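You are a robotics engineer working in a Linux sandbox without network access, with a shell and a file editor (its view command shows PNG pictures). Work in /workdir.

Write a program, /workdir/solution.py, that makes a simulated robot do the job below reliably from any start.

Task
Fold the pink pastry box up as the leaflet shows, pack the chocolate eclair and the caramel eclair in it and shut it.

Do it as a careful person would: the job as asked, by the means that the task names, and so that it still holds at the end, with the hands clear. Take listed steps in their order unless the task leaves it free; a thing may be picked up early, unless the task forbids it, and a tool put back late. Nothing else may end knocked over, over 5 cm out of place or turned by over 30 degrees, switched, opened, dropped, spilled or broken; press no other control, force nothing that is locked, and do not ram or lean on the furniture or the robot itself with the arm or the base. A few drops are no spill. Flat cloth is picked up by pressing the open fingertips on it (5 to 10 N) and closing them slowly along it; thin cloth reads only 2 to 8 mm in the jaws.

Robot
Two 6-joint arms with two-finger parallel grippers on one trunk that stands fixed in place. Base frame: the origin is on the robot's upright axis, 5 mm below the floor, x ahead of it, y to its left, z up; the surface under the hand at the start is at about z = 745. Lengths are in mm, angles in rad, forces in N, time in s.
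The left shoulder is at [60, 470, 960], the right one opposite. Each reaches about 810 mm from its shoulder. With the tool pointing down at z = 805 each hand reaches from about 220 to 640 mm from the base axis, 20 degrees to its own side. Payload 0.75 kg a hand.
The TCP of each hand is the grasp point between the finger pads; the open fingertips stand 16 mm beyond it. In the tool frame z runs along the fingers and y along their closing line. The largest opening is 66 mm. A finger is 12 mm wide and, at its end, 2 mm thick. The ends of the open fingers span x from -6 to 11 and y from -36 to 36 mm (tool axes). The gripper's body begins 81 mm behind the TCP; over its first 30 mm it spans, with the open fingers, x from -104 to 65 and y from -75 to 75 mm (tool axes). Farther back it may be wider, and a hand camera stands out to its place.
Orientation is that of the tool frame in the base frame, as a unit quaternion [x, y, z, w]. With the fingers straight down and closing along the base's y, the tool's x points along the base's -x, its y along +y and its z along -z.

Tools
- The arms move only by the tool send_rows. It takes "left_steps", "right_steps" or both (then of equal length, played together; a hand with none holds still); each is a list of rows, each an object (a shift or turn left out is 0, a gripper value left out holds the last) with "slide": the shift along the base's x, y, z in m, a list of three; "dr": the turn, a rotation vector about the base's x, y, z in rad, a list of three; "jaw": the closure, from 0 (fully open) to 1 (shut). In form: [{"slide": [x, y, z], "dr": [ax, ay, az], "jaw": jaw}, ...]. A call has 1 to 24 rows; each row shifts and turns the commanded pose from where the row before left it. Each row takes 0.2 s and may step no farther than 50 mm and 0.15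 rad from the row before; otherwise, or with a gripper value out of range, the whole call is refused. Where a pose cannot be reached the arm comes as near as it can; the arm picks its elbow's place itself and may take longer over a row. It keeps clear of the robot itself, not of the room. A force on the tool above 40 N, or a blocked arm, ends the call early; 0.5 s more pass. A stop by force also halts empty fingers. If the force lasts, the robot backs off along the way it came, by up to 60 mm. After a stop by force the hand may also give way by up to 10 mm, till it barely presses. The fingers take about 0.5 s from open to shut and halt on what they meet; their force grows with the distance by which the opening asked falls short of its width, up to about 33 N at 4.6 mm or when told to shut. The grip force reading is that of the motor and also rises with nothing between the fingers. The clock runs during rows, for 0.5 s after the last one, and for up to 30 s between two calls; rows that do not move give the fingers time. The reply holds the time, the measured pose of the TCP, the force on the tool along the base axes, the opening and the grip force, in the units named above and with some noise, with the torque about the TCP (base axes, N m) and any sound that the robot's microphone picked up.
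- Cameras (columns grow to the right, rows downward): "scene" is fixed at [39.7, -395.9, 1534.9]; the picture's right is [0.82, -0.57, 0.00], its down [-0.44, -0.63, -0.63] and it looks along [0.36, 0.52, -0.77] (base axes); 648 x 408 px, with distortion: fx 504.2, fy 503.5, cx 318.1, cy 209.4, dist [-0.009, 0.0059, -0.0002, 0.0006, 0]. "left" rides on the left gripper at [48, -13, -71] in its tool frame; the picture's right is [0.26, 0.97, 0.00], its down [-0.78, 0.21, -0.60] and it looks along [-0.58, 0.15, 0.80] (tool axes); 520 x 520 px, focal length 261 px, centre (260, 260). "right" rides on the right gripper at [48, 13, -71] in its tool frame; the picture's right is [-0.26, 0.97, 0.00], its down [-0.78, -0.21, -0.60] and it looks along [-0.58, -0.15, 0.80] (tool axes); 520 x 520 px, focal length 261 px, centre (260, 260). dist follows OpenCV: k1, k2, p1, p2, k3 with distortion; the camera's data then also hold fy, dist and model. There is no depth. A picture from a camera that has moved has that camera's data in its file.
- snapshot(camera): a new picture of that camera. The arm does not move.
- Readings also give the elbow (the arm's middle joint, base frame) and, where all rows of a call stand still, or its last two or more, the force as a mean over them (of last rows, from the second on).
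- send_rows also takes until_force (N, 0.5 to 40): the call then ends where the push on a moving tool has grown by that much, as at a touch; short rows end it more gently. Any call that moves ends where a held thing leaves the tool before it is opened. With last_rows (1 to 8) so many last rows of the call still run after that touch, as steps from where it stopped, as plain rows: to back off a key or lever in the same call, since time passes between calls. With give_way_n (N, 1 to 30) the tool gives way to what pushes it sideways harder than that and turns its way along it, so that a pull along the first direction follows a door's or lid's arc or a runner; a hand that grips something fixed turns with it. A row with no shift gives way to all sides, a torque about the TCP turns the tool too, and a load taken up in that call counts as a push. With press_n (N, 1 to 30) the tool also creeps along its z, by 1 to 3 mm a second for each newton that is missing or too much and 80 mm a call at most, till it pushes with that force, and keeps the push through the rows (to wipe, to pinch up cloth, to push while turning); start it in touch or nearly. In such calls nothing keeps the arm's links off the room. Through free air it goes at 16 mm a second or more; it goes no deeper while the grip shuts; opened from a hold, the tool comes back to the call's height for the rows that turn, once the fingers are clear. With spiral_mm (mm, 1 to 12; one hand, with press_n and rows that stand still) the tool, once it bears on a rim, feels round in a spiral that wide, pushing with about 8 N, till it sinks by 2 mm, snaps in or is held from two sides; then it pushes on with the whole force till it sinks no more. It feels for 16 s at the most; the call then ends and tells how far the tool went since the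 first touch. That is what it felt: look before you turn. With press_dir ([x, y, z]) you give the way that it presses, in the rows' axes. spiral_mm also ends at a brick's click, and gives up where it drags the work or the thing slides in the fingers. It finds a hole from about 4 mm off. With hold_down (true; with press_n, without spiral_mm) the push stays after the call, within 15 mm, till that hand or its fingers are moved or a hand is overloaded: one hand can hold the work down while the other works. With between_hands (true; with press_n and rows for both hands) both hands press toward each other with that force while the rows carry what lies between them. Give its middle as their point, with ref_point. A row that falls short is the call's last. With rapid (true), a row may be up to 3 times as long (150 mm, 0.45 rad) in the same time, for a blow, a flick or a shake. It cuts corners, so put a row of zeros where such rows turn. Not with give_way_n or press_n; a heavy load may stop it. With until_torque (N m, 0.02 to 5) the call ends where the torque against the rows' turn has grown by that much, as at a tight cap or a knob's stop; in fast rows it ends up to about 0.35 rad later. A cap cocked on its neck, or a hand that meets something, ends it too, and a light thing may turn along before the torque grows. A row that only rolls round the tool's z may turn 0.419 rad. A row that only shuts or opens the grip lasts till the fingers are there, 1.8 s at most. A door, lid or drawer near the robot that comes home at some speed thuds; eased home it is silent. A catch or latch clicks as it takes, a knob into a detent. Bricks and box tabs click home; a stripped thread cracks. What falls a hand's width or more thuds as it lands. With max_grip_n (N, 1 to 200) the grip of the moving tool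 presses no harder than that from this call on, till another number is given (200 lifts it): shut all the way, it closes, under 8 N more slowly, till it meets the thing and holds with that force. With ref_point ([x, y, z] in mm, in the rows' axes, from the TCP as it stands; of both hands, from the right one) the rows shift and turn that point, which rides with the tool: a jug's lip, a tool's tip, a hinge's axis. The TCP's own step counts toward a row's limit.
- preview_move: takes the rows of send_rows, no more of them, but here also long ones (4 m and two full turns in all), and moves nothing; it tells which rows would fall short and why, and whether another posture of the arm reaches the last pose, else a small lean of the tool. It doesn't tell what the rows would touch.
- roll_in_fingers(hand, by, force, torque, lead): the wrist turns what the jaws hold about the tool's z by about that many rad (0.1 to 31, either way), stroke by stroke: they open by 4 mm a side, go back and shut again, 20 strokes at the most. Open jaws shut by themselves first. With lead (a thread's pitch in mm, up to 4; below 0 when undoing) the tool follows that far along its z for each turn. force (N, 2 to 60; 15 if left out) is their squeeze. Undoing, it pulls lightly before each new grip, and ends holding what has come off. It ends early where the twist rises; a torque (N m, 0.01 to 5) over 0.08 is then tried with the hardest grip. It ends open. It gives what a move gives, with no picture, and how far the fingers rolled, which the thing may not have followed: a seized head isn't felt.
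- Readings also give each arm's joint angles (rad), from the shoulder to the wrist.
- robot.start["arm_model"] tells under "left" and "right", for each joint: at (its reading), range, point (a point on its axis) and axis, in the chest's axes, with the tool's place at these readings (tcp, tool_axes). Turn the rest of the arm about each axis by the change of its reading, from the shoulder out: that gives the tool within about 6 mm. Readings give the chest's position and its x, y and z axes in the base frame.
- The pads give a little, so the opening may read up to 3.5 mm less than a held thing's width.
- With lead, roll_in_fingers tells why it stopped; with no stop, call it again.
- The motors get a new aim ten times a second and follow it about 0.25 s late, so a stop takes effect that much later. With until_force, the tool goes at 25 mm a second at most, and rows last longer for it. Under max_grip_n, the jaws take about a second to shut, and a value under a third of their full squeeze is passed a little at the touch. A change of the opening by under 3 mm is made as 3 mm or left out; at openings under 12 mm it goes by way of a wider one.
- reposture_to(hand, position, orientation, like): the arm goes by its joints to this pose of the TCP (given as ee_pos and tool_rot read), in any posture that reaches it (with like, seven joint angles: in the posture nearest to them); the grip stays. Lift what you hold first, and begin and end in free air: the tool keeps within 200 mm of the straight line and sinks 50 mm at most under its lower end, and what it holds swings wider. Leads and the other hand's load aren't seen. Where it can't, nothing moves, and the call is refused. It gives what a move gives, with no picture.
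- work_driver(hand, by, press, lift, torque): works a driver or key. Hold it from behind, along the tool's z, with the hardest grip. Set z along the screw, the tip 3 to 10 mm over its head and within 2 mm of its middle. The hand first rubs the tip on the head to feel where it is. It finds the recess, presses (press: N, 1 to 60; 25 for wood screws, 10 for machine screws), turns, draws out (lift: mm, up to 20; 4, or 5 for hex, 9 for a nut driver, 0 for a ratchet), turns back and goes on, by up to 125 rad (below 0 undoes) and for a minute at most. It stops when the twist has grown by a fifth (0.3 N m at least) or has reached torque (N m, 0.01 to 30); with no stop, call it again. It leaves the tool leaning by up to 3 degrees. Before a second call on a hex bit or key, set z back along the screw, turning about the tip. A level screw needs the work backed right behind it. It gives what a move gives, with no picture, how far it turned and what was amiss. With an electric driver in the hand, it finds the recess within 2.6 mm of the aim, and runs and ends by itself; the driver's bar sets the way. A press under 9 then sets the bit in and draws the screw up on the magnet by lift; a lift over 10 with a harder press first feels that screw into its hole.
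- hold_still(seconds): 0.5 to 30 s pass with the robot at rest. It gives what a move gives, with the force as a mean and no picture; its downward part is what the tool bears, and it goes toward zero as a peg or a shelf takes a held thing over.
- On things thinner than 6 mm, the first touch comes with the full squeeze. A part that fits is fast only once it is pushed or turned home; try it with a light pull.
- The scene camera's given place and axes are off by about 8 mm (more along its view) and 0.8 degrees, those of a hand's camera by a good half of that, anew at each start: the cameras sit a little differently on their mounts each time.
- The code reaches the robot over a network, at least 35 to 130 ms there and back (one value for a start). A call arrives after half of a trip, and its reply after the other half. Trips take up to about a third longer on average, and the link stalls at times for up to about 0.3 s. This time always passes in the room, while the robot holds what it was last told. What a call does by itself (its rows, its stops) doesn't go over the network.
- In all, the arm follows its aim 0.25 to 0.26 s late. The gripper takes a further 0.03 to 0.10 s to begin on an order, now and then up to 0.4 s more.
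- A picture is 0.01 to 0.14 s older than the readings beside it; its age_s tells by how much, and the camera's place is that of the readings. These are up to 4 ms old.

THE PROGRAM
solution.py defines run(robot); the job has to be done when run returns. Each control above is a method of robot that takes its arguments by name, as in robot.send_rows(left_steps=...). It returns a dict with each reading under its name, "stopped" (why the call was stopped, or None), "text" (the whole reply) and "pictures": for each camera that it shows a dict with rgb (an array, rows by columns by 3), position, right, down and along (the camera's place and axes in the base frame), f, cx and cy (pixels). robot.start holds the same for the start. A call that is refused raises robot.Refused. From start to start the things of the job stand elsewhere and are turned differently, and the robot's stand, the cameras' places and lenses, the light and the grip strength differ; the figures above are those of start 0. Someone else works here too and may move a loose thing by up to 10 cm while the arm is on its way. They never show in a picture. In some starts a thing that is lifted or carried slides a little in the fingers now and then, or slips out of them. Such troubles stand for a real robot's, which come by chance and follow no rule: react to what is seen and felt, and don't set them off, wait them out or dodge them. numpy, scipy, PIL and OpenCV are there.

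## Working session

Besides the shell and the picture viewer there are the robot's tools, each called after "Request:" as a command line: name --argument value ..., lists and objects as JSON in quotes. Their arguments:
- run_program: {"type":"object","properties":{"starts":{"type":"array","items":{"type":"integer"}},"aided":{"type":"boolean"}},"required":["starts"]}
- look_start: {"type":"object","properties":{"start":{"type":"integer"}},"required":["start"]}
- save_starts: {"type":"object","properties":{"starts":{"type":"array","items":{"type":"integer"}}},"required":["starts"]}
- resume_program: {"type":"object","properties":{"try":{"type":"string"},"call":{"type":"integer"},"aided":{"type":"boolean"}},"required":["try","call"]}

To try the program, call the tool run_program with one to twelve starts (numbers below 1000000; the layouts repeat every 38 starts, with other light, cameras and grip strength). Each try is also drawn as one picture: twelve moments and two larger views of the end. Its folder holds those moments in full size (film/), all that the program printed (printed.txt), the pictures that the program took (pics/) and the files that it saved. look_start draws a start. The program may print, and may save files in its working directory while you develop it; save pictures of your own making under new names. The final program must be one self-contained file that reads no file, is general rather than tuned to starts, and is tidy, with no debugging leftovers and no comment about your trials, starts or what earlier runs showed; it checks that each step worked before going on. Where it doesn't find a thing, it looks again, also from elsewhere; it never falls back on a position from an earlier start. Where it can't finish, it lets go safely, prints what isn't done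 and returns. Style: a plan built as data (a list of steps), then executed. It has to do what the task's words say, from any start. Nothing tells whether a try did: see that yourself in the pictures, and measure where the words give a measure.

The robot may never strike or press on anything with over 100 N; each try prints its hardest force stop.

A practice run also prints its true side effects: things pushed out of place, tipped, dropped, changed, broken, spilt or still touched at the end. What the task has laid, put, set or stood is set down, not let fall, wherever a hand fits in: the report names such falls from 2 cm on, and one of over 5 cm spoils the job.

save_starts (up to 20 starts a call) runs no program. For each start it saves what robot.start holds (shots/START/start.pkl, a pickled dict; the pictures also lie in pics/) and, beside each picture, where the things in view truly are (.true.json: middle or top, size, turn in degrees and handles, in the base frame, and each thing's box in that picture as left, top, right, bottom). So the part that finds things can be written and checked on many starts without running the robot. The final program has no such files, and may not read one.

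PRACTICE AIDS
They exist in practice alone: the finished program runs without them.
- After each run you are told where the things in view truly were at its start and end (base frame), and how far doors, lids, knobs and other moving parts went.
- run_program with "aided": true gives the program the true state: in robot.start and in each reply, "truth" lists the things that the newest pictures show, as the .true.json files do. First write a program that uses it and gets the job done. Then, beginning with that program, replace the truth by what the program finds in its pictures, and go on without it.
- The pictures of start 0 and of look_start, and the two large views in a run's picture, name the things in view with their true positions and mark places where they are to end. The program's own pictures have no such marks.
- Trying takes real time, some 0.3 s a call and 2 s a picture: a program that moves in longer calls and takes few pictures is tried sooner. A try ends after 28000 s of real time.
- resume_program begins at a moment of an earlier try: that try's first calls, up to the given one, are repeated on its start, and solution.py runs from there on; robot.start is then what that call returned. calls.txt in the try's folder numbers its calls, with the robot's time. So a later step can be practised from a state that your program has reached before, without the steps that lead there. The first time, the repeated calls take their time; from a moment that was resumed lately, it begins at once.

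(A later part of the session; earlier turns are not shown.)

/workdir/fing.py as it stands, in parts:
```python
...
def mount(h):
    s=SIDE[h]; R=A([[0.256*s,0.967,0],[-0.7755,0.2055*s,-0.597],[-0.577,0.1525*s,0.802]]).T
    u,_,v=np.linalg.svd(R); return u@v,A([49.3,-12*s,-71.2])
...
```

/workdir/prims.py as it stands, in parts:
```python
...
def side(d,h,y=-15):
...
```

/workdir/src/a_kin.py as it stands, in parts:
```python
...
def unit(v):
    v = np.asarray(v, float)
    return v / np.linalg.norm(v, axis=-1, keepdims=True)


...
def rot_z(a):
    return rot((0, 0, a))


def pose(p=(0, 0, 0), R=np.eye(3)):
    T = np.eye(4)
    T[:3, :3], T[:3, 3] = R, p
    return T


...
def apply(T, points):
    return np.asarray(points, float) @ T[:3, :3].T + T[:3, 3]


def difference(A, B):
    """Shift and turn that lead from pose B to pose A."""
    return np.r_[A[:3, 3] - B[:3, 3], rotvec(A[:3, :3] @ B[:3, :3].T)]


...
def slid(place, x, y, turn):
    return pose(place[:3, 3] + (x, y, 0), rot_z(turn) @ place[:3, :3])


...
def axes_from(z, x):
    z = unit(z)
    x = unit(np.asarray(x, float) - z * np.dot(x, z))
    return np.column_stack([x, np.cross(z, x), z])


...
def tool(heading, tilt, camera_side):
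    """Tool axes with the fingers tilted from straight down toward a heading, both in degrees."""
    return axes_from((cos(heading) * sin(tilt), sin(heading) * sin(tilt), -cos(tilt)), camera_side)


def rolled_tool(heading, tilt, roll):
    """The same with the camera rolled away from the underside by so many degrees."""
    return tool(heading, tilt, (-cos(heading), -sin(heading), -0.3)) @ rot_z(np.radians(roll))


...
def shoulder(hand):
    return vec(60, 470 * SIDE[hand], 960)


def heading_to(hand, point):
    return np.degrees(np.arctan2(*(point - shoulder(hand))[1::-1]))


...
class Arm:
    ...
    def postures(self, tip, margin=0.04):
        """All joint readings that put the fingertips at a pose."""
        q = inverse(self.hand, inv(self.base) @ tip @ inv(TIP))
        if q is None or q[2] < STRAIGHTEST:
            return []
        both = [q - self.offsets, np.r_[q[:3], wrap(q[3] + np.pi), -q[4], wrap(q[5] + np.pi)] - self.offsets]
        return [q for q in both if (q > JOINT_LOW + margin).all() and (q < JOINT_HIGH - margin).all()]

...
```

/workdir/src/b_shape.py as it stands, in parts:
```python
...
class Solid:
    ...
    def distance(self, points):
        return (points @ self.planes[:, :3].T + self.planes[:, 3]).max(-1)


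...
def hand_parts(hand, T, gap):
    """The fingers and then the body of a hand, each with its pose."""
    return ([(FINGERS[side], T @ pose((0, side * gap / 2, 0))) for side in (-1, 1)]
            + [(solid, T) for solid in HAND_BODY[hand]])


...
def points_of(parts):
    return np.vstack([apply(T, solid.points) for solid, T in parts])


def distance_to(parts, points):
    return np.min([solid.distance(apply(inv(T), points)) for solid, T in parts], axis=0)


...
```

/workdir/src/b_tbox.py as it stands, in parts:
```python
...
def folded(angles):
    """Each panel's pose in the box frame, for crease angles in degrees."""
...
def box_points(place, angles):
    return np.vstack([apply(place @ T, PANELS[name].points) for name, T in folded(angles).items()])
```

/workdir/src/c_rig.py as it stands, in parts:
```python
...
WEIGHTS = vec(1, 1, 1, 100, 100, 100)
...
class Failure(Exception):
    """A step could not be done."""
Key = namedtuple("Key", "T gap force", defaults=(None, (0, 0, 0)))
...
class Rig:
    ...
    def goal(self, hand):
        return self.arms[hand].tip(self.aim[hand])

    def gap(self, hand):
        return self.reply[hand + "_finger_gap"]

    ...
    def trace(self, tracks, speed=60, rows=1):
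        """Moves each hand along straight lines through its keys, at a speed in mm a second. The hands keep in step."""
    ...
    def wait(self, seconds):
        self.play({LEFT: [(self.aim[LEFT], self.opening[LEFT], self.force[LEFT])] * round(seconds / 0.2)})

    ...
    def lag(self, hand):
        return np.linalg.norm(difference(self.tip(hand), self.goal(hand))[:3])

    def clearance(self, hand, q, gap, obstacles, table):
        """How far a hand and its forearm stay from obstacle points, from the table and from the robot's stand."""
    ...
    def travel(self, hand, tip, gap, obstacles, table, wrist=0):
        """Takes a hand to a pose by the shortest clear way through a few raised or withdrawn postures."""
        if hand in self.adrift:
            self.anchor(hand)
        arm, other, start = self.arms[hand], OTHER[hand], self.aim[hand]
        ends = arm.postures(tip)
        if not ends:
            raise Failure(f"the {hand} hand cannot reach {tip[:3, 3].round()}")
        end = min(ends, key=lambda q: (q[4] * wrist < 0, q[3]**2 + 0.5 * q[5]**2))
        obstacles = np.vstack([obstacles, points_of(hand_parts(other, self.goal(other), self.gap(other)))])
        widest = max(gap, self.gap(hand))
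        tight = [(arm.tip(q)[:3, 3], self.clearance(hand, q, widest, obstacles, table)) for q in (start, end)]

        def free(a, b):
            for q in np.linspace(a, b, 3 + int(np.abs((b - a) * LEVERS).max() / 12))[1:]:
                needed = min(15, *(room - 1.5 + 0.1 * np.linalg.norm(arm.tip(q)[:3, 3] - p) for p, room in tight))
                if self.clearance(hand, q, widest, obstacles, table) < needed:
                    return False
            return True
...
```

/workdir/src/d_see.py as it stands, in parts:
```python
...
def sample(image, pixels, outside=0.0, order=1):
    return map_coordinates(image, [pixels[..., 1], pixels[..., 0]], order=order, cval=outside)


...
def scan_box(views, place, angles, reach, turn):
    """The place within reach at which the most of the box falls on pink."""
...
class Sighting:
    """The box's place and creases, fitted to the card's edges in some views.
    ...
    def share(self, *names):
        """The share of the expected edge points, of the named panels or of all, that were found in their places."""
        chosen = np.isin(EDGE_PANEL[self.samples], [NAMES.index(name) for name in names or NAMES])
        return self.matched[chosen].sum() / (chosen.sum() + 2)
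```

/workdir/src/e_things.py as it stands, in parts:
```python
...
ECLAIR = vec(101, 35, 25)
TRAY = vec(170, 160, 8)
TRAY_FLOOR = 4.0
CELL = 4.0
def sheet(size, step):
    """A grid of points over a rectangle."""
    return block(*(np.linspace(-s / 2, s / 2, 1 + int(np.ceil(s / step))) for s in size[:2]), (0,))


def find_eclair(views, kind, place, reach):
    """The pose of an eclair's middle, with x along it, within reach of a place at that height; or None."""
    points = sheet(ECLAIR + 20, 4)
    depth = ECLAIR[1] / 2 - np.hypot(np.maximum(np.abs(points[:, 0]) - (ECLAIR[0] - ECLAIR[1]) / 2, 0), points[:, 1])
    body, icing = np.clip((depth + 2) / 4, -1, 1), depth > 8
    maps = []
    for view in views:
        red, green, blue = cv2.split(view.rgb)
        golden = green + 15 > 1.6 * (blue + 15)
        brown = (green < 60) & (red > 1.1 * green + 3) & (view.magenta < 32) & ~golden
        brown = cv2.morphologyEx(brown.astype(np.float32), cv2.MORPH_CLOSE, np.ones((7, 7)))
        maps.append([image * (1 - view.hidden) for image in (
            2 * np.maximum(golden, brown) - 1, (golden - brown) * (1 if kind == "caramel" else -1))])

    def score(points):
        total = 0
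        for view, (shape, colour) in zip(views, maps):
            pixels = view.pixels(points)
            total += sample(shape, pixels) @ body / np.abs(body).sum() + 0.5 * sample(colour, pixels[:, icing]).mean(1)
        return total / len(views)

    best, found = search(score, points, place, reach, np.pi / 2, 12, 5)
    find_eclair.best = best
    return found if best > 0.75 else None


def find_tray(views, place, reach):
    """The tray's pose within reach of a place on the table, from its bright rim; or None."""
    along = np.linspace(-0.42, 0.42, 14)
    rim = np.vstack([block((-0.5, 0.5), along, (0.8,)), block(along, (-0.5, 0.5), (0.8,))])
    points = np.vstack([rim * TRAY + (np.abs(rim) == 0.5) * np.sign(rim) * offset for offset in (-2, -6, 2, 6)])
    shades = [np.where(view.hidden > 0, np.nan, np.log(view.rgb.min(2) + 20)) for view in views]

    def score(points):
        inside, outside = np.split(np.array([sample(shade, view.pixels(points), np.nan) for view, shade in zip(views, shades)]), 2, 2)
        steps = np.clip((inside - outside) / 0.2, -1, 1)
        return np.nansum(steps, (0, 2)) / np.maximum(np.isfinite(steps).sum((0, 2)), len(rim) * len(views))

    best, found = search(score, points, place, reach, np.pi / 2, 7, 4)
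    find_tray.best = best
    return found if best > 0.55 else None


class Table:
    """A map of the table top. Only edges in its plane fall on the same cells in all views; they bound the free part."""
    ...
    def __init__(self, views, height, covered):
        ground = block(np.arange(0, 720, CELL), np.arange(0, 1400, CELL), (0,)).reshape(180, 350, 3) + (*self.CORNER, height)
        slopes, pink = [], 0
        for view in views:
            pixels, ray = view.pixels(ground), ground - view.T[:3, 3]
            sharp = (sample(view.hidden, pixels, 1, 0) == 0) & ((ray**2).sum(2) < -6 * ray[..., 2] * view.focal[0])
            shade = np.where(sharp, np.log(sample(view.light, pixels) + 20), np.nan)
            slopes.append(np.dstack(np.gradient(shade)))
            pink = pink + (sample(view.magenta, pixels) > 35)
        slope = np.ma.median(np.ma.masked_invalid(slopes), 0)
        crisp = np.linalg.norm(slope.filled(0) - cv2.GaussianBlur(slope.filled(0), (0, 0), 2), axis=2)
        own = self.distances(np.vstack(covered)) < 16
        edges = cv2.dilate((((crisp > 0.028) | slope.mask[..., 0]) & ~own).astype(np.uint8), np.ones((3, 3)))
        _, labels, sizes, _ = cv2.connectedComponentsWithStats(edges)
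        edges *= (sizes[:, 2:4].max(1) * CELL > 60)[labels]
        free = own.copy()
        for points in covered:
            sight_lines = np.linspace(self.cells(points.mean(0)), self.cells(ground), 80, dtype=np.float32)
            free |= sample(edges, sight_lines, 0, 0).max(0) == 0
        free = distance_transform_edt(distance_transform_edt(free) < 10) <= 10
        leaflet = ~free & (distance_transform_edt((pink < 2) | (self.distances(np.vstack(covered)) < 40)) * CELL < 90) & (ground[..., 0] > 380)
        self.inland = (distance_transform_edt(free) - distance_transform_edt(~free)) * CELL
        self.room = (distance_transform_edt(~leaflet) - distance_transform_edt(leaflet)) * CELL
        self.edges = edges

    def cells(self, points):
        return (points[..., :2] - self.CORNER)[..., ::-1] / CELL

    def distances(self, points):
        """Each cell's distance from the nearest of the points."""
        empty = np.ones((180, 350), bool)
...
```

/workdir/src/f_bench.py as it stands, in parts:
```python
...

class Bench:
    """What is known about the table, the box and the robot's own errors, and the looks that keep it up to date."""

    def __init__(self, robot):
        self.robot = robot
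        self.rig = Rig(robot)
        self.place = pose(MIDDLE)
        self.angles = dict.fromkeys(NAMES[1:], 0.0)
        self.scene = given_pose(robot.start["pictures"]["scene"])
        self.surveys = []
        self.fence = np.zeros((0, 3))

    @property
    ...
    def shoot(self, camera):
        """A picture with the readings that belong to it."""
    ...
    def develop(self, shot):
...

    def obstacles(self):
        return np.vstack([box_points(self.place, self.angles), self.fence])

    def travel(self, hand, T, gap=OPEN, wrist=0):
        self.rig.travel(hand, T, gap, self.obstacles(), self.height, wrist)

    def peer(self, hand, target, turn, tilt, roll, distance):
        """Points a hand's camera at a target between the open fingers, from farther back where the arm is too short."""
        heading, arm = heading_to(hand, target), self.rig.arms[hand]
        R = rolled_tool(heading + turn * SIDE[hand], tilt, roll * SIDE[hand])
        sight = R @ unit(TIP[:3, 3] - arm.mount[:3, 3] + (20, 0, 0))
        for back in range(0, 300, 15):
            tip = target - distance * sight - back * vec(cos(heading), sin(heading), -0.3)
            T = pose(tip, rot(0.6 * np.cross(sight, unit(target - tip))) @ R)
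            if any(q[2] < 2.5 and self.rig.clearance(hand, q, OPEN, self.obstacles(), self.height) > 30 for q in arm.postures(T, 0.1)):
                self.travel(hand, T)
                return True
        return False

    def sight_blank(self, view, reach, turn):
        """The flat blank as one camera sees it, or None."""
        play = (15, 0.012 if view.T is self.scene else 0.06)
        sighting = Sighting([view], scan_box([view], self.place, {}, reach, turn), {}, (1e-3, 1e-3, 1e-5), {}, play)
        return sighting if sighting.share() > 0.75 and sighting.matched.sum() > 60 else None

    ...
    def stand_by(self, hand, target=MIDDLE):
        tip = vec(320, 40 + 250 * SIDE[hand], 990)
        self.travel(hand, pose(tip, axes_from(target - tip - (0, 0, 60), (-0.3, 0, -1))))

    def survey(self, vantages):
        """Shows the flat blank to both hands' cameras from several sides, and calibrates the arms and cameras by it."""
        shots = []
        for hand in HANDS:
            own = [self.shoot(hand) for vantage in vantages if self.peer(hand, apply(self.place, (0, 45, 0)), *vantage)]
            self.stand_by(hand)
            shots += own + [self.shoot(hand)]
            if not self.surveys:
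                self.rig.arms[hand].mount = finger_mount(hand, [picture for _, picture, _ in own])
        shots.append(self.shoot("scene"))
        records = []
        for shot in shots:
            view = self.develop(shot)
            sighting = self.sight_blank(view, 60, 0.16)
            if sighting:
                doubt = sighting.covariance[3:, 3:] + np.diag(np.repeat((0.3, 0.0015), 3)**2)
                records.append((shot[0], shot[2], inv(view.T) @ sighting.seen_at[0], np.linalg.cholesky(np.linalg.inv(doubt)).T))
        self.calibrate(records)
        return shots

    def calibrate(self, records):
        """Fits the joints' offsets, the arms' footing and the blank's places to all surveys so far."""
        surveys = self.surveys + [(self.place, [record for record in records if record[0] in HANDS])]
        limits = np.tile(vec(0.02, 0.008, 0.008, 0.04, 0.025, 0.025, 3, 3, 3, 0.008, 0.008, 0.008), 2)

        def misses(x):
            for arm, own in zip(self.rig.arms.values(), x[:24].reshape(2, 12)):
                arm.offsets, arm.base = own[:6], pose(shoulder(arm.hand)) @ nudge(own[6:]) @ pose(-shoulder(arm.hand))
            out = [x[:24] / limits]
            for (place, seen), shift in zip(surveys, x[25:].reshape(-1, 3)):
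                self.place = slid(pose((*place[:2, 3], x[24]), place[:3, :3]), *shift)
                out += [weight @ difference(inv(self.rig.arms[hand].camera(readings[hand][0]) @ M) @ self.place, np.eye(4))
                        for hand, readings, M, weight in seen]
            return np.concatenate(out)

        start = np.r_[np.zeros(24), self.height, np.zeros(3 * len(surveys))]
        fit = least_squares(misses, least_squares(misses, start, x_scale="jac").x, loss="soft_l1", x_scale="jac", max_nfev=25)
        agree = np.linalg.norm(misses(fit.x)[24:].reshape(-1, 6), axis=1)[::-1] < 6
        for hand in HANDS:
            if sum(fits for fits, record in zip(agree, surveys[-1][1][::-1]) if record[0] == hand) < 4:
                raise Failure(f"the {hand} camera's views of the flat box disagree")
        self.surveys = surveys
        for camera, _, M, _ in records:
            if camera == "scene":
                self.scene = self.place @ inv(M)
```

View /workdir/v/a.png

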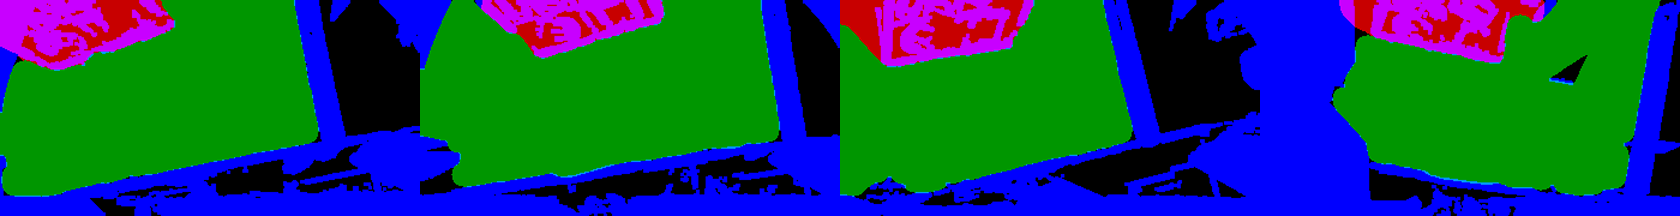

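```bash
cd /workdir && python3 - <<'E'
s=open('src/e_things.py').read()
s=s.replace('    find_eclair.best = best\n','').replace('    find_tray.best = best\n','').replace('        self.edges = edges\n','')
s=s.replace('best > 0.75','best > 0.9')
s=s.replace('''        own = self.distances(np.vstack(covered)) < 16
''','''        apart = self.distances(np.vstack(covered))
        own = apart < 20
''').replace('(self.distances(np.vstack(covered)) < 40)','(apart < 40)').replace('free = own.copy()','free = apart < 8')
s+='''
    def inside(self, points):
        """How far points lie inside the free part of the table."""
        return sample(self.inland, self.cells(points), -99)

    def clear(self, points):
        """How far points stay from the leaflet's foot."""
        return sample(self.room, self.cells(points), 99)

    def fence(self, height):
        """Points that stand in for the leaflet, which leans away from the robot."""
        foot = np.argwhere((self.room < 0) & (self.room > -1.5 * CELL))[::5] * CELL + self.CORNER
        return np.vstack([np.c_[foot + (0.4 * up, 0), np.full(len(foot), height + up)] for up in range(0, 280, 30)])
'''
open('src/e_things.py','w').write(s)

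s=open('src/f_bench.py').read()
s=s.replace('''        self.fence = np.zeros((0, 3))
''','''        self.doubts = {}
        self.sighting = None
        self.table = None
        self.tray = None
        self.eclairs = {}
''')
s=s.replace('''        return np.vstack([box_points(self.place, self.angles), self.fence])
''','''        points = [box_points(self.place, self.angles)]
        points += [apply(T, sheet(ECLAIR, 12) + (0, 0, ECLAIR[2] / 2)) for T in self.eclairs.values()]
        if self.table:
            points += [self.table.fence(self.height), apply(self.tray, sheet(TRAY, 20) + (0, 0, TRAY[2]))]
        return np.vstack(points)
''')
a=s.index('    def peer('); b=s.index('    def sight_blank')
s=s[:a]+'''    def peer(self, hand, target, turn, tilt, roll, distance):
        """Points a hand's camera at a target between the open fingers, from farther back or above where it has to."""
        heading, arm, obstacles = heading_to(hand, target), self.rig.arms[hand], self.obstacles()
        for back in range(0, 300, 20):
            for lean in (tilt, tilt / 2):
                R = rolled_tool(heading + turn * SIDE[hand], lean, roll * SIDE[hand])
                sight = R @ unit(TIP[:3, 3] - arm.mount[:3, 3] + (20, 0, 0))
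                tip = target - distance * sight - back * vec(cos(heading), sin(heading), -0.3)
                T = pose(tip, rot(0.7 * np.cross(sight, unit(target - tip))) @ R)
                if any(q[2] < 2.6 and self.rig.clearance(hand, q, OPEN, obstacles, self.height) > 25 for q in arm.postures(T, 0.1)):
                    self.travel(hand, T)
                    return True
        return False

'''+s[b:]
s=s.replace("self.travel(hand, pose(tip, axes_from(target - tip - (0, 0, 60), (-0.3, 0, -1))))","self.travel(hand, pose(tip, axes_from(target - tip - (0, 0, 500), shoulder(hand) - tip)))")
a=s.index('        records = []'); b=s.index('    def calibrate')
s=s[:a]+'''        self.calibrate(self.measure(shots))
        survey = self.calibrate(self.measure(shots))
        if any(sum(record[0] == hand for record in survey[1]) < 3 for hand in HANDS):
            raise Failure("the views of the flat box disagree")
        self.surveys.append(survey)
        self.shots = shots

    def measure(self, shots):
        """For each shot that shows the blank: the camera, the readings, the blank's pose in that camera and its weight."""
        records = []
        for shot in shots:
            view = self.develop(shot)
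            sighting = self.sight_blank(view, 60, 0.16)
            if sighting:
                doubt = sighting.covariance[3:, 3:] + np.diag(np.repeat((0.3, 0.0015), 3)**2)
                records.append((shot[0], shot[2], inv(view.T) @ sighting.seen_at[0], np.linalg.cholesky(np.linalg.inv(doubt)).T))
        return records

'''+s[b:]
a=s.index('        agree = np')
s=s[:a]+'''        errors = np.linalg.norm(misses(fit.x)[24:].reshape(-1, 6), axis=1)
        for camera, _, M, _ in records:
            if camera == "scene":
                self.scene = self.place @ inv(M)
        return self.place, [record for error, record in zip(errors[::-1], surveys[-1][1][::-1]) if error < 6]

    def expect(self, doubt, angles):
        """Takes note of where creases should have come to rest, give or take so many degrees."""
        self.angles.update(angles)
        self.doubts.update(dict.fromkeys(angles, doubt))

    def glance(self, spread=4):
        """Updates the box's place and creases from what the cameras see now; tells whether they saw it well."""
        views = [self.view(camera) for camera in (*HANDS, "scene")]
        seen = Sighting(views, self.place, self.angles, (spread, spread, spread / 100), self.doubts)
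        if seen.share() < 0.75:
            moved = Sighting(views, scan_box(views, self.place, self.angles, 120, 0.7), self.angles, (6, 6, 0.06), self.doubts)
            seen = max(seen, moved, key=Sighting.share)
        if seen.share() < 0.55 or max(seen.errors["x"], seen.errors["y"], 100 * seen.errors["turn"]) > 1.5:
            return False
        self.sighting, self.place, self.angles = seen, seen.place, seen.angles
        self.doubts = {name: np.hypot(seen.errors[name], 4) for name in self.doubts}
        return True

    def look(self, *hands, spread=4, anew=False):
        """Looks at the box from where the hands are and then, or at once if anew, from vantages of the named hands."""
        if not anew and self.glance(spread):
            return
        for vantage in LOOKOUTS:
            for hand in hands:
                self.peer(hand, apply(self.place, (0, 20, 40)), *vantage)
            if self.glance(spread):
                return
            self.doubts = {name: max(doubt, 20) for name, doubt in self.doubts.items()}
        raise Failure("the box does not look as it should")

    def look_at_tray(self):
        """Finds the tray from above, about where it was last seen."""
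        for reach, roll in ((50, 0), (50, -60), (120, -60), (120, 0), (50, 60)):
            self.peer(RIGHT, self.tray[:3, 3], 0, 10, roll, 230)
            self.shots.append(self.shoot(RIGHT))
            view, before = self.develop(self.shots[-1]), self.tray
            found = find_tray([view], before, reach)
            if found is not None:
                self.tray = found
                if np.linalg.norm(difference(found, before)[:3]) < 25:
                    return view
        raise Failure("the tray is not to be seen")

    def locate_eclair(self, kind):
        """Looks for an eclair all over the table."""
        middle = pose((430, -150, self.height + TRAY_FLOOR + ECLAIR[2] / 2))
        for aside in ((0, 0, 0), (-60, -180, 0), (60, 150, 0), (-120, 0, 0), (120, -100, 0)):
            self.peer(RIGHT, middle[:3, 3] + aside, 0, 8, 0, 240)
            self.shots += [self.shoot(RIGHT), self.shoot("scene")]
            for shot in self.shots[-2:]:
                found = find_eclair([self.develop(shot)], kind, middle, 300)
                if found is not None:
                    return found
        raise Failure(f"the {kind} eclair is not to be seen")

    def map_table(self):
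        """Finds the tray under the eclairs, the table's edges and the leaflet."""
        self.tray = pose((*self.locate_eclair("caramel")[:2, 3], self.height))
        self.look_at_tray()
        for target, roll in (((420, -250), -90), ((330, -380), 0), ((480, -380), -90)):
            if self.peer(RIGHT, vec(*target, self.height), 0, 10, roll, 230):
                self.shots.append(self.shoot(RIGHT))
        self.table = Table((self.develop(shot) for shot in self.shots), self.height,
                           [box_points(self.place, {}), apply(self.tray, sheet(TRAY, 8))])
'''
s=s.replace('        self.surveys = []\n','        self.surveys = []\n        self.shots = []\n')
s=s.replace('''

class Bench:''','''LOOKOUTS = ((0, 20, -70, 150), (0, 8, 0, 190), (-20, 45, 140, 190))


class Bench:''',1).replace('130)))\nLOOKOUTS','130)))\nLOOKOUTS')
open('src/f_bench.py','w').write(s)

s=open('src/c_rig.py').read()
s=s.replace('''        obstacles = np.vstack([obstacles, points_of(hand_parts(other, self.goal(other), self.gap(other)))])
''','').replace('arm, other, start = self.arms[hand], OTHER[hand], self.aim[hand]','arm, start = self.arms[hand], self.aim[hand]')
open('src/c_rig.py','w').write(s)
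s=open('src/f_bench.py').read()
s=s.replace('def obstacles(self):','def obstacles(self, hand):').replace('self.obstacles()','self.obstacles(hand)')
s=s.replace('''        points = [box_points(self.place, self.angles)]
''','''        other = OTHER[hand]
        points = [box_points(self.place, self.angles), points_of(hand_parts(other, self.rig.goal(other), self.rig.gap(other)))]
''')
open('src/f_bench.py','w').write(s)
E
cat > src/g_hands.py <<'E'


# ---------------------------------------------------------------- holding and carrying

UP = vec(0, 0, 1)
FRONTWARD = vec(0, -1, 0)
LID_HELD = -10


def at(p, R, gap=None, force=(0, 0, 0)):
    return Key(pose(p, R), gap, force)


def finger_at(p, R, toward, gap, force=(0, 0, 0)):
    """The key that puts at p the one fingertip that lies toward a direction."""
    return at(p - R[:, 1] * np.sign(R[:, 1] @ toward) * gap / 2, R, gap, force)


def inward(hand, tilt, camera_side):
    """Tool axes that lean from a hand's own side toward the middle of the box."""
    return tool(90 - 90 * SIDE[hand], tilt, camera_side)


def resting_on(x, y, z, R):
    """The pose at which the shut fingers just touch a level face."""
    return pose((x, y, z - points_of(hand_parts(LEFT, pose(R=R), 0)[:2])[:, 2].min()), R)


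def touching(name, angles, spot, R, gap=0, finger=0):
    """The pose at which a finger (-1 or 1; 0 for both) touches a panel's outer face near a spot of the flat blank."""
    frame, panel = folded(angles)[name], PANELS[name]
    start, card = apply(frame, (*spot, 0)) - R[:, 1] * finger * gap / 2, apply(frame, panel.points - UP * CARD / 2)
    near, far = -3, 40
    for _ in range(9):
        middle = (near + far) / 2
        parts = [part for part, side in zip(hand_parts(LEFT, pose(start - frame[:3, 2] * middle, R), gap), (-1, 1)) if side != -finger]
        points = np.minimum(apply(inv(frame), points_of(parts)), (np.inf, np.inf, CARD / 2))
        near, far = (middle, far) if min(distance_to(parts, card).min(), panel.solid.distance(points).min()) < 0 else (near, middle)
    return pose(start - frame[:3, 2] * far, R)


class Hands(Bench):
    """Moves given in the box frame, and the ways in which one hand steadies the box for the other."""

    def __init__(self, robot):
        super().__init__(robot)
        self.holding = dict.fromkeys(HANDS)

    def frame(self, name, **angles):
        return folded({**self.angles, **angles})[name]

    def here(self, hand):
        return inv(self.place) @ self.rig.goal(hand)

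    def reach(self, hand, T, gap=OPEN, wrist=0):
        self.travel(hand, self.place @ T, gap, wrist)

    def together(self, tracks, speed=60, rows=1):
        self.rig.trace({hand: [Key(self.place @ key.T, key.gap, self.place[:3, :3] @ key.force) for key in keys]
                        for hand, keys in tracks.items()}, speed, rows)

    def go(self, hand, *keys, speed=60, rows=1):
        """Moves one hand. If the other one pins the box down, it braces against this one's push."""
        tracks, other = {hand: keys}, OTHER[hand]
        if self.holding[other] == "down":
            tracks[other] = [Key(self.here(other), None, (-0.6 * key.force[0], -0.6 * key.force[1], self.rig.force[other][2])) for key in keys]
        self.together(tracks, speed, rows)

    def shift(self, hand, by=(0, 0, 0), gap=None, force=(0, 0, 0), speed=60, rows=1):
        self.go(hand, Key(pose(by) @ self.here(hand), gap, force), speed=speed, rows=rows)

    def draw_back(self, hand, by):
        self.shift(hand, -by * self.here(hand)[:3, 2], speed=80)

    def sinking(self, hand):
        """How much higher the fingertips rest than they were told to."""
        return self.rig.tip(hand)[2, 3] - self.rig.goal(hand)[2, 3]

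    def check_grip(self, hand, what, plies=1):
        self.rig.wait(0.4)
        if not 2.6 * plies - 1.9 < self.rig.gap(hand) < 3 * plies + 5:
            raise Failure(f"the {hand} hand has no hold of the {what} (opening {self.rig.gap(hand):.1f})")

    def pin_down(self, hand, x, y, R, newtons=16):
        self.let_go(hand)
        T = resting_on(x, y, CARD, R)
        self.reach(hand, pose(15 * UP) @ T, 0)
        self.go(hand, Key(T), Key(T, None, -newtons * UP), speed=40)
        self.holding[hand] = "down"

    def hold_front(self, hand, aside):
        """Pinches the upright front wall from above and leans on it."""
        if self.holding[hand] != "front":
            self.let_go(hand)
            lean = rot((np.radians(90 - self.angles["front"]), 0, 0))
            T = pose(apply(self.frame("front"), (-SIDE[hand] * aside, -82, CARD / 2)), lean @ inward(hand, 45, UP))
            self.reach(hand, pose(45 * lean[:, 2]) @ T, 24)
            self.go(hand, Key(T), Key(T, 0))
            self.holding[hand] = "front"
            self.check_grip(hand, "front wall")
            self.go(hand, at((-SIDE[hand] * aside, -51.5, 32), inward(hand, 45, UP)))
            self.shift(hand, force=-7 * UP, rows=2)

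    def lid_grip(self, hand, x, before=CARD, behind=0.0, force=0, **angles):
        """The key of a hand that reaches round the lid from its side, its fingertips so far before and behind the outer face."""
        s = -SIDE[hand]
        T = self.frame("lid", **angles) @ pose((s * x, 163, (before - behind) / 2), axes_from((-s * sin(68), -cos(68), 0), (0, 1, 0)))
        return Key(T, before + behind if before > CARD else 0, (-s * force, 0, 0))

    def hold_lid(self, hand):
        """Pinches the upright lid from the side. A wing that is folded up already is squeezed flat onto the lid."""
        if self.holding[hand] in ("lid", "wing"):
            return
        self.let_go(hand)
        if self.angles[hand + " wing"] < 45:
            self.reach(hand, self.lid_grip(hand, 135).T, 40)
            self.go(hand, Key(self.lid_grip(hand, 50).T), self.lid_grip(hand, 50))
            self.holding[hand] = "lid"
            self.check_grip(hand, "lid")
        else:
            def pushing(angle, force):
                x = 73.5 + 33 * cos(angle) + 1.5 * sin(angle)
                return self.lid_grip(hand, x, 1.5 + 33 * sin(angle) - 1.5 * cos(angle), np.interp(x, (45, 60), (2, 13)), force)

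            self.reach(hand, *self.lid_grip(hand, 115, 38, 10)[:2])
            self.go(hand, self.lid_grip(hand, 95, 36, 13))
            self.holding[hand] = "wing"
            self.go(hand, *(pushing(angle, 3) for angle in range(70, 131, 15)), pushing(145, 2), pushing(160, 0), self.lid_grip(hand, 41), speed=40)
            self.expect(4, {hand + " wing": 172})
            self.check_grip(hand, "folded wing", 2)
        self.go(hand, Key(self.frame("lid", lid=LID_HELD) @ inv(self.frame("lid")) @ self.here(hand), None, -2 * UP))
        self.expect(6, {"lid": LID_HELD})

    def let_go(self, hand):
        held, self.holding[hand] = self.holding[hand], None
        T = self.here(hand)
        if held == "down":
            self.go(hand, Key(T), Key(pose(25 * UP) @ T))
        elif held == "front":
            self.go(hand, Key(T), Key(T, 24))
            self.shift(hand, 45 * UP)
            self.doubts["front"] = 12
        elif held == "lid":
            self.shift(hand, gap=32)
            self.go(hand, Key(self.lid_grip(hand, 135).T))
        elif held == "wing":
            self.go(hand, *(self.lid_grip(hand, *station) for station in ((43, 15, 3), (48, 32, 5), (55, 54, 12), (110, 54, 12))), speed=50)
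            self.expect(12, {hand + " wing": 100})

    def carry(self, hand, place):
        """Slides the box by what the hand holds of it."""
        T, force = self.here(hand), self.rig.force[hand]
        if np.abs(difference(place, self.place) * WEIGHTS).max() > 6:
            self.go(hand, Key(T))
            self.place = place
            self.go(hand, Key(T), Key(T, None, force), speed=50)

    def withdraw(self):
        """Lets go of everything and takes both hands out of the box's way."""
        for hand in sorted(HANDS, key=lambda hand: bool(self.holding[hand])):
            if not self.holding[hand]:
                self.shift(hand, gap=max(self.rig.gap(hand), 24) if self.rig.gap(hand) > 1 else None)
                self.shift(hand, 25 * UP - 45 * self.here(hand)[:3, 2], speed=50)
            self.let_go(hand)
        for hand in HANDS:
            self.rig.grip(hand, self.rig.opening[hand], 200)
            self.stand_by(hand)
E
cat > src/i_fold.py <<'E'


# ---------------------------------------------------------------- folding

class Folder(Arranger):
    """The folds of the leaflet. Card springs back by about two fifths, so each crease is folded well past its place."""

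    def require(self, name, low, high):
        if not low <= self.angles[name] <= high:
            raise Failure(f"the {name} crease stands at {self.angles[name]:.0f} degrees")

    def pry(self, hand, crease, y, length, push, lift, angle, aside=0):
        """Raises a flat panel by friction: one finger pushes on its cut edge and rises on an arc."""
        out, R = vec(-SIDE[hand], 0, 0), inward(hand, 12, FRONTWARD)

        def key(radius, z, force=(0, 0, 0)):
            return finger_at(out * (crease + radius) + (0, y, z), R, out, OPEN, force)

        def arc(angles):
            return [key(length * cos(a), level + length * sin(a), (0, aside, 0) - push * (out * cos(a) + UP * sin(a))
                        + lift * min(1, 0.3 + a / 20) * (UP * cos(a) - out * sin(a))) for a in angles]

        self.reach(hand, key(length + 8, 70).T)
        self.look(hand)
        self.reach(hand, key(length + 8, 20).T)
        self.go(hand, key(length + 7, 7), key(length + 5, 0, -2 * UP), speed=35)
        level = self.sinking(hand)
        self.go(hand, key(length, level, (0, aside, -2) - push * out), speed=10)
        self.go(hand, *arc(np.degrees(vec(2, 4, 6, 8) / length)), speed=10)
        if angle:
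            self.go(hand, *arc(np.arange(np.degrees(12 / length), angle + 1, 4)), speed=40)
        self.go(hand, key(length + 8, 1 + 0.6 * max(8, length * sin(angle))), speed=30, rows=3)

    def pry_up(self, name, *how):
        """Pries until the panel's edge stays high enough for a finger to slip under it."""
        crease, y, length, push, *rest = how
        for more in (0, 2, 4):
            if self.angles[name] > 12:
                return
            self.pry(LEFT, crease, y, length, push + more, *rest)
            self.expect(12, {name: 14})
            self.shift(LEFT, (-10, 0, 60), speed=100)
            self.look(LEFT)
        self.require(name, 12, 70)

    def grip_wing(self):
        """Takes the lid by its left wing."""
        if self.angles["back"] < 15:
            if self.angles["left wing"] <= 12:
                self.pin_down(RIGHT, 45, 155, tool(150, 42, (1, -1, 0)))
                self.pry_up("left wing", 71.9, 165, 45.8, 9, 3, 45)
            self.pin_down(RIGHT, 60, -22, tool(140, 50, (1, -1, 0)))
            self.look(LEFT)
            R = inward(LEFT, 50, FRONTWARD)
            first, *under = (finger_at(vec(x, 165, z), R, -UP, 40) for x, z in ((-135, 22), (-125, 7), (-92, 5)))
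            self.reach(LEFT, first.T, 40, -1)
            self.go(LEFT, *under)
            self.angles["left wing"] = 45
        else:
            self.pin_down(RIGHT, 60, -22, tool(140, 50, (1, -1, 0)))
            self.reach(LEFT, self.wing_grip() @ pose((0, 0, -50)), 40, -1)
            self.go(LEFT, Key(self.wing_grip()))
        self.go(LEFT, Key(self.wing_grip(), 0), rows=6)
        self.check_grip(LEFT, "wing")

    def wing_grip(self, *angles):
        """The left hand's pose on the wing, for angles of the back wall, the lid and the wing."""
        return self.frame("left wing", **dict(zip(("back", "lid", "left wing"), angles))) @ pose((-85, 168, CARD / 2), inward(LEFT, 90, FRONTWARD))

    def raise_back(self):
        """Rolls the lid over the floor, presses the back wall down on it and bends the lid out of the way."""
        def pressing(angle, off, force=(0, 0, 0), R=tool(205, 38, FRONTWARD)):
            return at(apply(self.frame("back", back=angle), (20, 98, -off)), R, None, force)

        self.grip_wing()
        start = vec(*(self.angles[name] for name in ("back", "lid", "left wing")))
        self.expect(30, {"back": 60, "lid": 0, "left wing": 10})
        self.go(LEFT, *(Key(self.wing_grip(*angles)) for angles in np.linspace(start, (110, 0, -12), 12)), Key(self.wing_grip(120, 0, -12)))
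        self.check_grip(LEFT, "wing")
        self.holding[RIGHT], T = None, self.here(RIGHT)
        self.go(RIGHT, Key(T), Key(pose(10 * UP) @ T), at((150, -10, 40), T[:3, :3]), at((190, 10, 80), tool(205, 38, FRONTWARD)), speed=120)
        self.go(LEFT, Key(self.wing_grip(130, 0, -12), None, -UP), Key(self.wing_grip(140, 0, -12), None, -2 * UP))
        self.go(RIGHT, at((120, 30, 110), tool(205, 38, FRONTWARD)), pressing(135, 25), speed=120)
        self.go(RIGHT, pressing(136, 3))
        self.together({RIGHT: [pressing(angle, 3, (0, -4, -force)) for angle, force in ((143, 8), (149, 12), (155, 13))],
                       LEFT: [Key(self.wing_grip(*angles)) for angles in ((143, -5, -12), (149, -28, -10), (155, -56, -4))]}, 40)
        self.rig.wait(5)
        self.together({RIGHT: [pressing(145, 3, (0, -3, -8)), pressing(135, 3, (0, -2, -3)),
                               pressing(120, 4, (0, -1, -1), tool(210, 45, FRONTWARD)), pressing(100, 4, R=tool(210, 55, FRONTWARD))],
                       LEFT: [Key(self.wing_grip(back, lid, 0)) for back, lid in ((145, -38), (135, -30), (120, -28), (100, -28))]}, 50)
        self.shift(RIGHT, (150, 30, 20), speed=120)
        self.expect(12, {"back": 85, "lid": -24, "left wing": 8, "right wing": 0, "left back ear": -15, "right back ear": -15})
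        self.check_grip(LEFT, "wing")
        self.place = self.places["walls"]
        self.go(LEFT, Key(self.wing_grip(90, -26, 5)))
        self.shift(LEFT, gap=40)
        self.shift(LEFT, (-55, 0, 0))
        self.look(*HANDS, spread=10, anew=True)
        self.require("back", 70, 100)

    def raise_front(self):
        """Slips a finger under the front wall by way of its ear, rolls the wall up and keeps hold of it."""
        R = inward(LEFT, 55, FRONTWARD)

        def rolled(angle):
            radius = np.interp(angle, (20, 90), (38, 33))
            axes = inward(LEFT, np.interp(angle, (10, 90), (55, 45)), FRONTWARD) @ rot_z(np.interp(angle, (10, 90), (0, -np.pi / 2)))
            normal = vec(0, sin(angle), cos(angle))
            return finger_at(apply(self.frame("front", front=angle), (-62, -51.5 - radius, 0)), axes, -normal, 40, 4 * normal)

        self.pin_down(RIGHT, 30, -15, rolled_tool(170, 41, -90))
        if self.angles["front"] < 15:
            self.pry_up("left front ear", 80, -72, 47.3, 7, 1.5, 46, 1)
            self.reach(LEFT, finger_at(vec(-140, -88, 20), R, -UP, 40).T, 40)
            self.go(LEFT, *(finger_at(vec(x, -88, z), R, -UP, 40) for x, z in ((-132, 6), (-92, 5))))
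            self.go(LEFT, finger_at(vec(-84, -88, 7), R, -UP, 40, (1, 0, 1.5)), finger_at(vec(-66, -88, 9), R, -UP, 40, (2, 0, 3)), speed=30)
        else:
            entry = rolled(max(self.angles["front"] - 15, 10))
            self.reach(LEFT, pose((-80, 0, 0)) @ entry.T, 40)
            self.go(LEFT, Key(entry.T))
        start = max(self.angles["front"], 20)
        self.expect(25, {"front": 45, "left front ear": 10})
        self.go(LEFT, *(rolled(angle) for angle in np.linspace(start, 90, 8)), speed=50)
        self.go(LEFT, at((-62, -51.5, 34.5), rolled(90).T[:3, :3], 0, (0, 2, 0)), rows=6)
        self.holding[LEFT] = "front"
        self.shift(LEFT, force=-6 * UP, rows=3)
        self.check_grip(LEFT, "front wall")
        self.let_go(RIGHT)
        self.expect(6, {"front": 88})
        self.look(RIGHT, anew=True)
        self.require("front", 75, 100)

    def steady(self, hand):
        """Has the other hand hold the front wall, and frees this one."""
        other = OTHER[hand]
        if self.holding[other] != "front" or self.holding[hand]:
            self.hold_front(other, 15 if self.angles[other + " outer"] > 60 else 24)
            self.let_go(hand)
            self.expect(6, {"front": 88})
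            self.look(hand, anew=True)

    def fold_ear(self, hand, wall):
        """Sweeps an ear round with the shut fingers."""
        s, name = -SIDE[hand], f"{hand} {wall} ear"
        R = inward(hand, 42, (s, 0.5, -1)) if wall == "front" else tool(90 + 68 * s, 48, (0, 1, 0))

        def pushing(angle, force=0):
            angles = {**self.angles, name: angle}
            return Key(touching(name, angles, (s * 114, 84 if wall == "back" else -84), R), 0, force * folded(angles)[name][:3, 2])

        self.steady(hand)
        start = self.angles[name]
        ready = pushing(start - 15).T
        self.reach(hand, ready @ pose((0, 0, -30)), 0)
        self.go(hand, Key(ready), *(pushing(angle, 1.5) for angle in np.linspace(start + 15, 150, 10)))
        self.rig.wait(3)
        self.go(hand, *(pushing(angle) for angle in np.linspace(135, 60, 6)), speed=80)
        self.draw_back(hand, 35)
        self.expect(12, {name: 80, wall: self.angles[wall]})
        self.look(hand, anew=True)
        self.require(name, 55, 105)

    def straighten_back(self, hand):
        """Pushes the back wall upright again by a wing; folding its ears makes it lean out."""
        R = inward(hand, 60, FRONTWARD)
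        self.steady(hand)
        for beyond in (102, 108, 114):
            if self.angles["back"] > 84:
                break
            keys = [at(apply(self.frame(hand + " wing", back=angle), (-SIDE[hand] * 105, 168, -4)), R)
                    for angle in np.linspace(self.angles["back"] - 8, beyond, 6)]
            self.reach(hand, keys[0].T @ pose((0, 0, -40)), 0)
            self.go(hand, *keys)
            self.go(hand, *keys[4:1:-1])
            self.draw_back(hand, 45)
            self.expect(8, {"back": 85, "lid": self.angles["lid"], hand + " wing": self.angles[hand + " wing"]})
            self.look(hand, anew=True)
        self.require("back", 82, 97)

    def side_keys(self, hand, y, *stations):
        """A station: the finger (1 outer, -1 inner), its way out and up, the tilt, the opening, the push out and up."""
        out = vec(-SIDE[hand], 0, 0)
        return [finger_at(out * x + (0, y, z), rot((np.interp(x, (90, 150), (0.38, 0)), 0, 0)) @ inward(hand, tilt, FRONTWARD),
                          finger * out, gap, outward * out + upward * UP) for finger, x, z, tilt, gap, outward, upward in stations]

    def raise_side(self, hand):
        """Lifts a side's far edge, gets a finger under it and rolls the outer wall upright."""
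        def rolling(outer, inner=38):
            a = outer + inner
            return (1, 83.2 + 62 * cos(outer) + 20 * cos(a) + 2 * sin(a), 1.5 + 62 * sin(outer) + 20 * sin(a) - 2 * cos(a),
                    55, 50, -2 * sin(a), 2 * cos(a))

        def run(*stations, speed):
            self.go(hand, *self.side_keys(hand, -24, *stations), speed=speed)

        self.pry(hand, 144, -24, 54.1, 8, 2.3, 0)
        run((1, 205, 7, 25, 66, 0, 0), speed=50)
        run((1, 203, 0, 25, 66, 0, -2), speed=30)
        level = self.sinking(hand)
        run((1, 197.5, level, 25, 66, -7, -1), speed=10)
        run((1, 197, level + 8, 25, 66, -7, 1.5), speed=12)
        self.expect(30, {hand + " outer": 30, hand + " top": 20, hand + " inner": 20})
        run((1, 195, 20, 34, 66, -6, 2), (1, 187, 38, 50, 66, -3, 2), (1, 165, 45, 55, 58, -2, 1.5), speed=30)
        self.go(hand, *self.side_keys(hand, -15, *(rolling(angle) for angle in range(30, 91, 15))), speed=50)

    def fold_side(self, hand):
        """Rolls a side over the ears, squeezes it together and pushes its tab into the slot in the floor."""
        def run(*stations, rows=1):
            self.go(hand, *self.side_keys(hand, -15, *stations), speed=50, rows=rows)

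        self.steady(hand)
        self.raise_side(hand)
        run((1, 56, 77, 50, 40, -1, -3))
        run((1, 50, 77, 35, 0, -1, -2.5), (-1, 44, 77, 10, 0, -1, -2.5))
        run((-1, 44, 77, 10, 60, -1, -2.5))
        run((-1, 40, 60, 10, 60, 0, -2.5), (-1, 45, 42, 8, 50, 1, -2.5), (-1, 56, 27, 4, 35, 1.5, -2), rows=10)
        run((-1, 60, 18, 2, 30, 2, -1), (-1, 63, 15, 2, 24, 2, -1), rows=4)
        self.rig.sounds.clear()
        run((-1, 79, 16, 0, 0, 0, 0), rows=5)
        self.expect(30, {hand + " outer": 60, hand + " top": 50, hand + " inner": 55})
        self.check_grip(hand, "side wall", 3)
        self.rig.grip(hand, 0, 9)
        self.rig.wait(0.6)
        self.shift(hand, -2 * UP, force=-16 * UP, rows=4)
        self.shift(hand, -3 * UP, force=-18 * UP, rows=6)
        self.shift(hand, 2 * UP)
        self.rig.grip(hand, 30, 200)
        self.shift(hand, (0, -15, 65))
        self.expect(8, {hand + " outer": 90, hand + " top": 90, hand + " inner": 90})
        ridge, R = vec(-SIDE[hand] * 78, -5, 60), self.here(hand)[:3, :3]
        self.go(hand, at(ridge + 15 * UP, R, 0))
        self.go(hand, at(ridge + 2 * UP, R), at(ridge, R, 0, -8 * UP), speed=30)
        self.go(hand, at(ridge, R), at(ridge + (0, -10, 30), R))
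        self.expect(4, {"back": 89, "front": 89, f"{hand} front ear": 90, f"{hand} back ear": 90})
        self.look(hand, anew=True)
        self.require(hand + " outer", 82, 98)

    def twist(self, hand, name, spot, pointing, camera_side, angle):
        """Pinches a panel of the lid near its free edge and turns it about its crease."""
        def key(a, gap=0):
            return Key(self.frame(name, **{name: a}) @ pose((*spot, CARD / 2), axes_from((*pointing, 0), (*camera_side, 0))), gap)

        start, rest = self.angles[name], 0.56 * angle
        self.reach(hand, key(start).T @ pose((0, 0, -45)), 30, 1)
        self.go(hand, key(start, 30), key(start))
        self.check_grip(hand, name)
        self.expect(15, {name: rest})
        self.go(hand, *(key(a) for a in np.linspace(start, angle, 13)), speed=80)
        self.rig.wait(3)
        self.go(hand, *(key(a) for a in np.linspace(angle, rest, 6)), key(rest, 20), speed=80)
        self.draw_back(hand, 40)
        self.look(hand, anew=True)

    def present_lid(self, hand, place):
        """Has the other hand hold the lid with the box at one of its places, and frees this one."""
        self.hold_lid(OTHER[hand])
        self.let_go(hand)
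        self.stand_by(hand)
        self.carry(OTHER[hand], self.places[place])
        self.look(hand, spread=8, anew=True)

    def fold_wing(self, hand):
        s, name = -SIDE[hand], hand + " wing"
        self.present_lid(hand, "wings")
        if self.angles[name] < 55:
            self.twist(hand, name, (s * 105, 174), (-s * sin(25), -cos(25)), (s, 0), 128)
        self.require(name, 55, 125)
        self.hold_lid(hand)
        self.rig.wait(2)

    def fold_flap(self):
        self.present_lid(RIGHT, "lid")
        self.twist(RIGHT, "flap", (25, 242), (-cos(63), -sin(63)), (0, -1), 110)
        self.require("flap", 45, 85)

    def swing_lid(self):
        """Brings the lid down with the fingers astride its front corner, which keeps the flap bent to pass inside the front wall."""
        def astride(lid, flap, out, slant, gap, force):
            R = axes_from((-cos(38), -sin(38) * cos(slant), sin(38) * sin(slant)), (-1, 0, 0))
            return Key(self.frame("lid", lid=lid) @ touching("flap", {"flap": flap}, (5, 206.1 + out), R, gap, np.sign(R[2, 1])), gap, -force * UP)

        if not self.holding[LEFT]:
            self.present_lid(RIGHT, "lid")
        lid, held = self.angles["lid"], inv(self.frame("lid")) @ self.here(LEFT)
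        self.reach(RIGHT, astride(lid, 35, 42, 5, 54, 0).T, 54)
        self.go(RIGHT, *(astride(lid, flap, 36, slant, 54, force) for flap, slant, force in ((55, 5, 0), (70, 10, 2), (85, 18, 2.5), (100, 28, 2.5))), speed=40)
        self.together({RIGHT: [astride(a, 100, 36, 28, 54, 2) for a in (-4, 5)], LEFT: [Key(self.frame("lid", lid=a) @ held) for a in (-4, 5)]}, 40)
        self.expect(8, {"lid": 5, "flap": 100})
        self.let_go(LEFT)
        self.go(LEFT, at((-160, -20, 150), tool(10, 62, UP)))
        self.glance()
        for lid in (15, 30, 45, 55, 62, 70):
            self.go(RIGHT, *(astride(a, 114, 35, 36, 45, 2.5) for a in (lid - 6, lid)), speed=50)
            self.expect(20, {"lid": 0.6 * lid, "flap": 70})
            if self.rig.lag(RIGHT) > 10:
                raise Failure("the lid jams")
        self.shift(RIGHT, (0, -3, 50))
        self.expect(12, {"lid": 66, "flap": 100})
        self.look(LEFT)
        self.require("lid", 55, 95)

    def press_lid(self):
        R = inward(RIGHT, 35, UP)
        self.reach(RIGHT, pose((0, -30, 120), R), 0)
        self.go(RIGHT, *(at((0, -30, z), R, 0, -force * UP) for z, force in ((85, 4), (60, 4), (60, 12))), speed=25)
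        self.rig.wait(3)
        self.go(RIGHT, at((0, -30, 60), R), at((0, -30, 110), R))
        self.expect(6, {"lid": 90, "flap": 90, "left wing": 95, "right wing": 95})
        self.look(*HANDS, anew=True)
        self.require("lid", 86, 96)
E
cat > src/j_pack.py <<'E'


# ---------------------------------------------------------------- packing

GENTLE = 4
PICK = pose((0, 0, 9 - ECLAIR[2] / 2), axes_from(-UP, (1, 0, 0)))


class Packer(Folder):
    """Takes the eclairs from the tray to the box."""

    def eclair_grip(self, kind):
        """The fingertips' pose round an eclair, with the camera on the shoulder's side."""
        T = self.eclairs[kind]
        return slid(T, 0, 0, np.pi * (T[:3, 0] @ (shoulder(RIGHT) - T[:3, 3]) < 0)) @ PICK

    def hover(self, kind):
        """Brings the open hand over an eclair, until a look from there shows it where it was expected."""
        for _ in range(5):
            if kind not in self.eclairs:
                self.eclairs[kind] = self.locate_eclair(kind)
            self.travel(RIGHT, pose(65 * UP) @ self.eclair_grip(kind))
            before = self.eclairs.pop(kind)
            found = find_eclair([self.view(RIGHT)], kind, before, 50)
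            if found is not None:
                self.eclairs[kind] = found
                if np.linalg.norm(difference(found, before)[:3]) < 8 and abs(found[:3, 0] @ before[:3, 1]) < 0.15:
                    return
        raise Failure(f"the {kind} eclair cannot be made out")

    def carry_eclair(self, kind, *poses, speed):
        self.rig.trace({RIGHT: [Key(T) for T in poses]}, speed)
        if not 22 < self.rig.gap(RIGHT) < 42:
            self.holding[RIGHT] = None
            raise Failure(f"the {kind} eclair is not in the fingers")

    def pack(self, kind, y, lean, above):
        """Lays an eclair across the floor at y; the hand leans toward the front by so many degrees to clear the lid."""
        if np.abs(difference(self.place, self.places["packing"]) * WEIGHTS).max() > 15:
            self.hold_front(LEFT, 15)
            self.carry(LEFT, self.places["packing"])
        self.let_go(LEFT)
        self.look(*HANDS, spread=8, anew=True)
        self.hover(kind)
        grip = self.eclair_grip(kind)
        self.rig.trace({RIGHT: [Key(pose(35 * UP) @ grip, 56), Key(grip)]}, 50)
        self.rig.grip(RIGHT, 0, GENTLE)
        self.rig.wait(0.6)
        del self.eclairs[kind]
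        self.carry_eclair(kind, pose(35 * UP) @ grip, speed=60)
        laid = self.place @ pose((0, y, CARD + ECLAIR[2] / 2))
        end = self.place @ pose((0, y, CARD + 9 + above), rot((np.radians(lean), 0, 0)) @ PICK[:3, :3])
        over, near = end @ pose((0, 0, -70)), end @ pose((0, 0, -20))
        beside = self.place @ pose((150, -20, 80), PICK[:3, :3])
        self.carry_eclair(kind, beside, self.place @ pose((0, -20, 80), PICK[:3, :3]), over, speed=120)
        self.carry_eclair(kind, near, speed=50)
        self.carry_eclair(kind, end, speed=25)
        self.rig.grip(RIGHT, self.rig.gap(RIGHT) + 6, GENTLE)
        self.rig.wait(0.6)
        self.rig.trace({RIGHT: [Key(near), Key(over), Key(self.place @ pose((0, -15, 95), PICK[:3, :3]))]}, 50)
        self.rig.grip(RIGHT, OPEN, 200)
        if find_eclair([self.view(RIGHT)], kind, laid, 24) is None:
            raise Failure(f"the {kind} eclair does not lie in the box")
E
```

```text
(no output)
```

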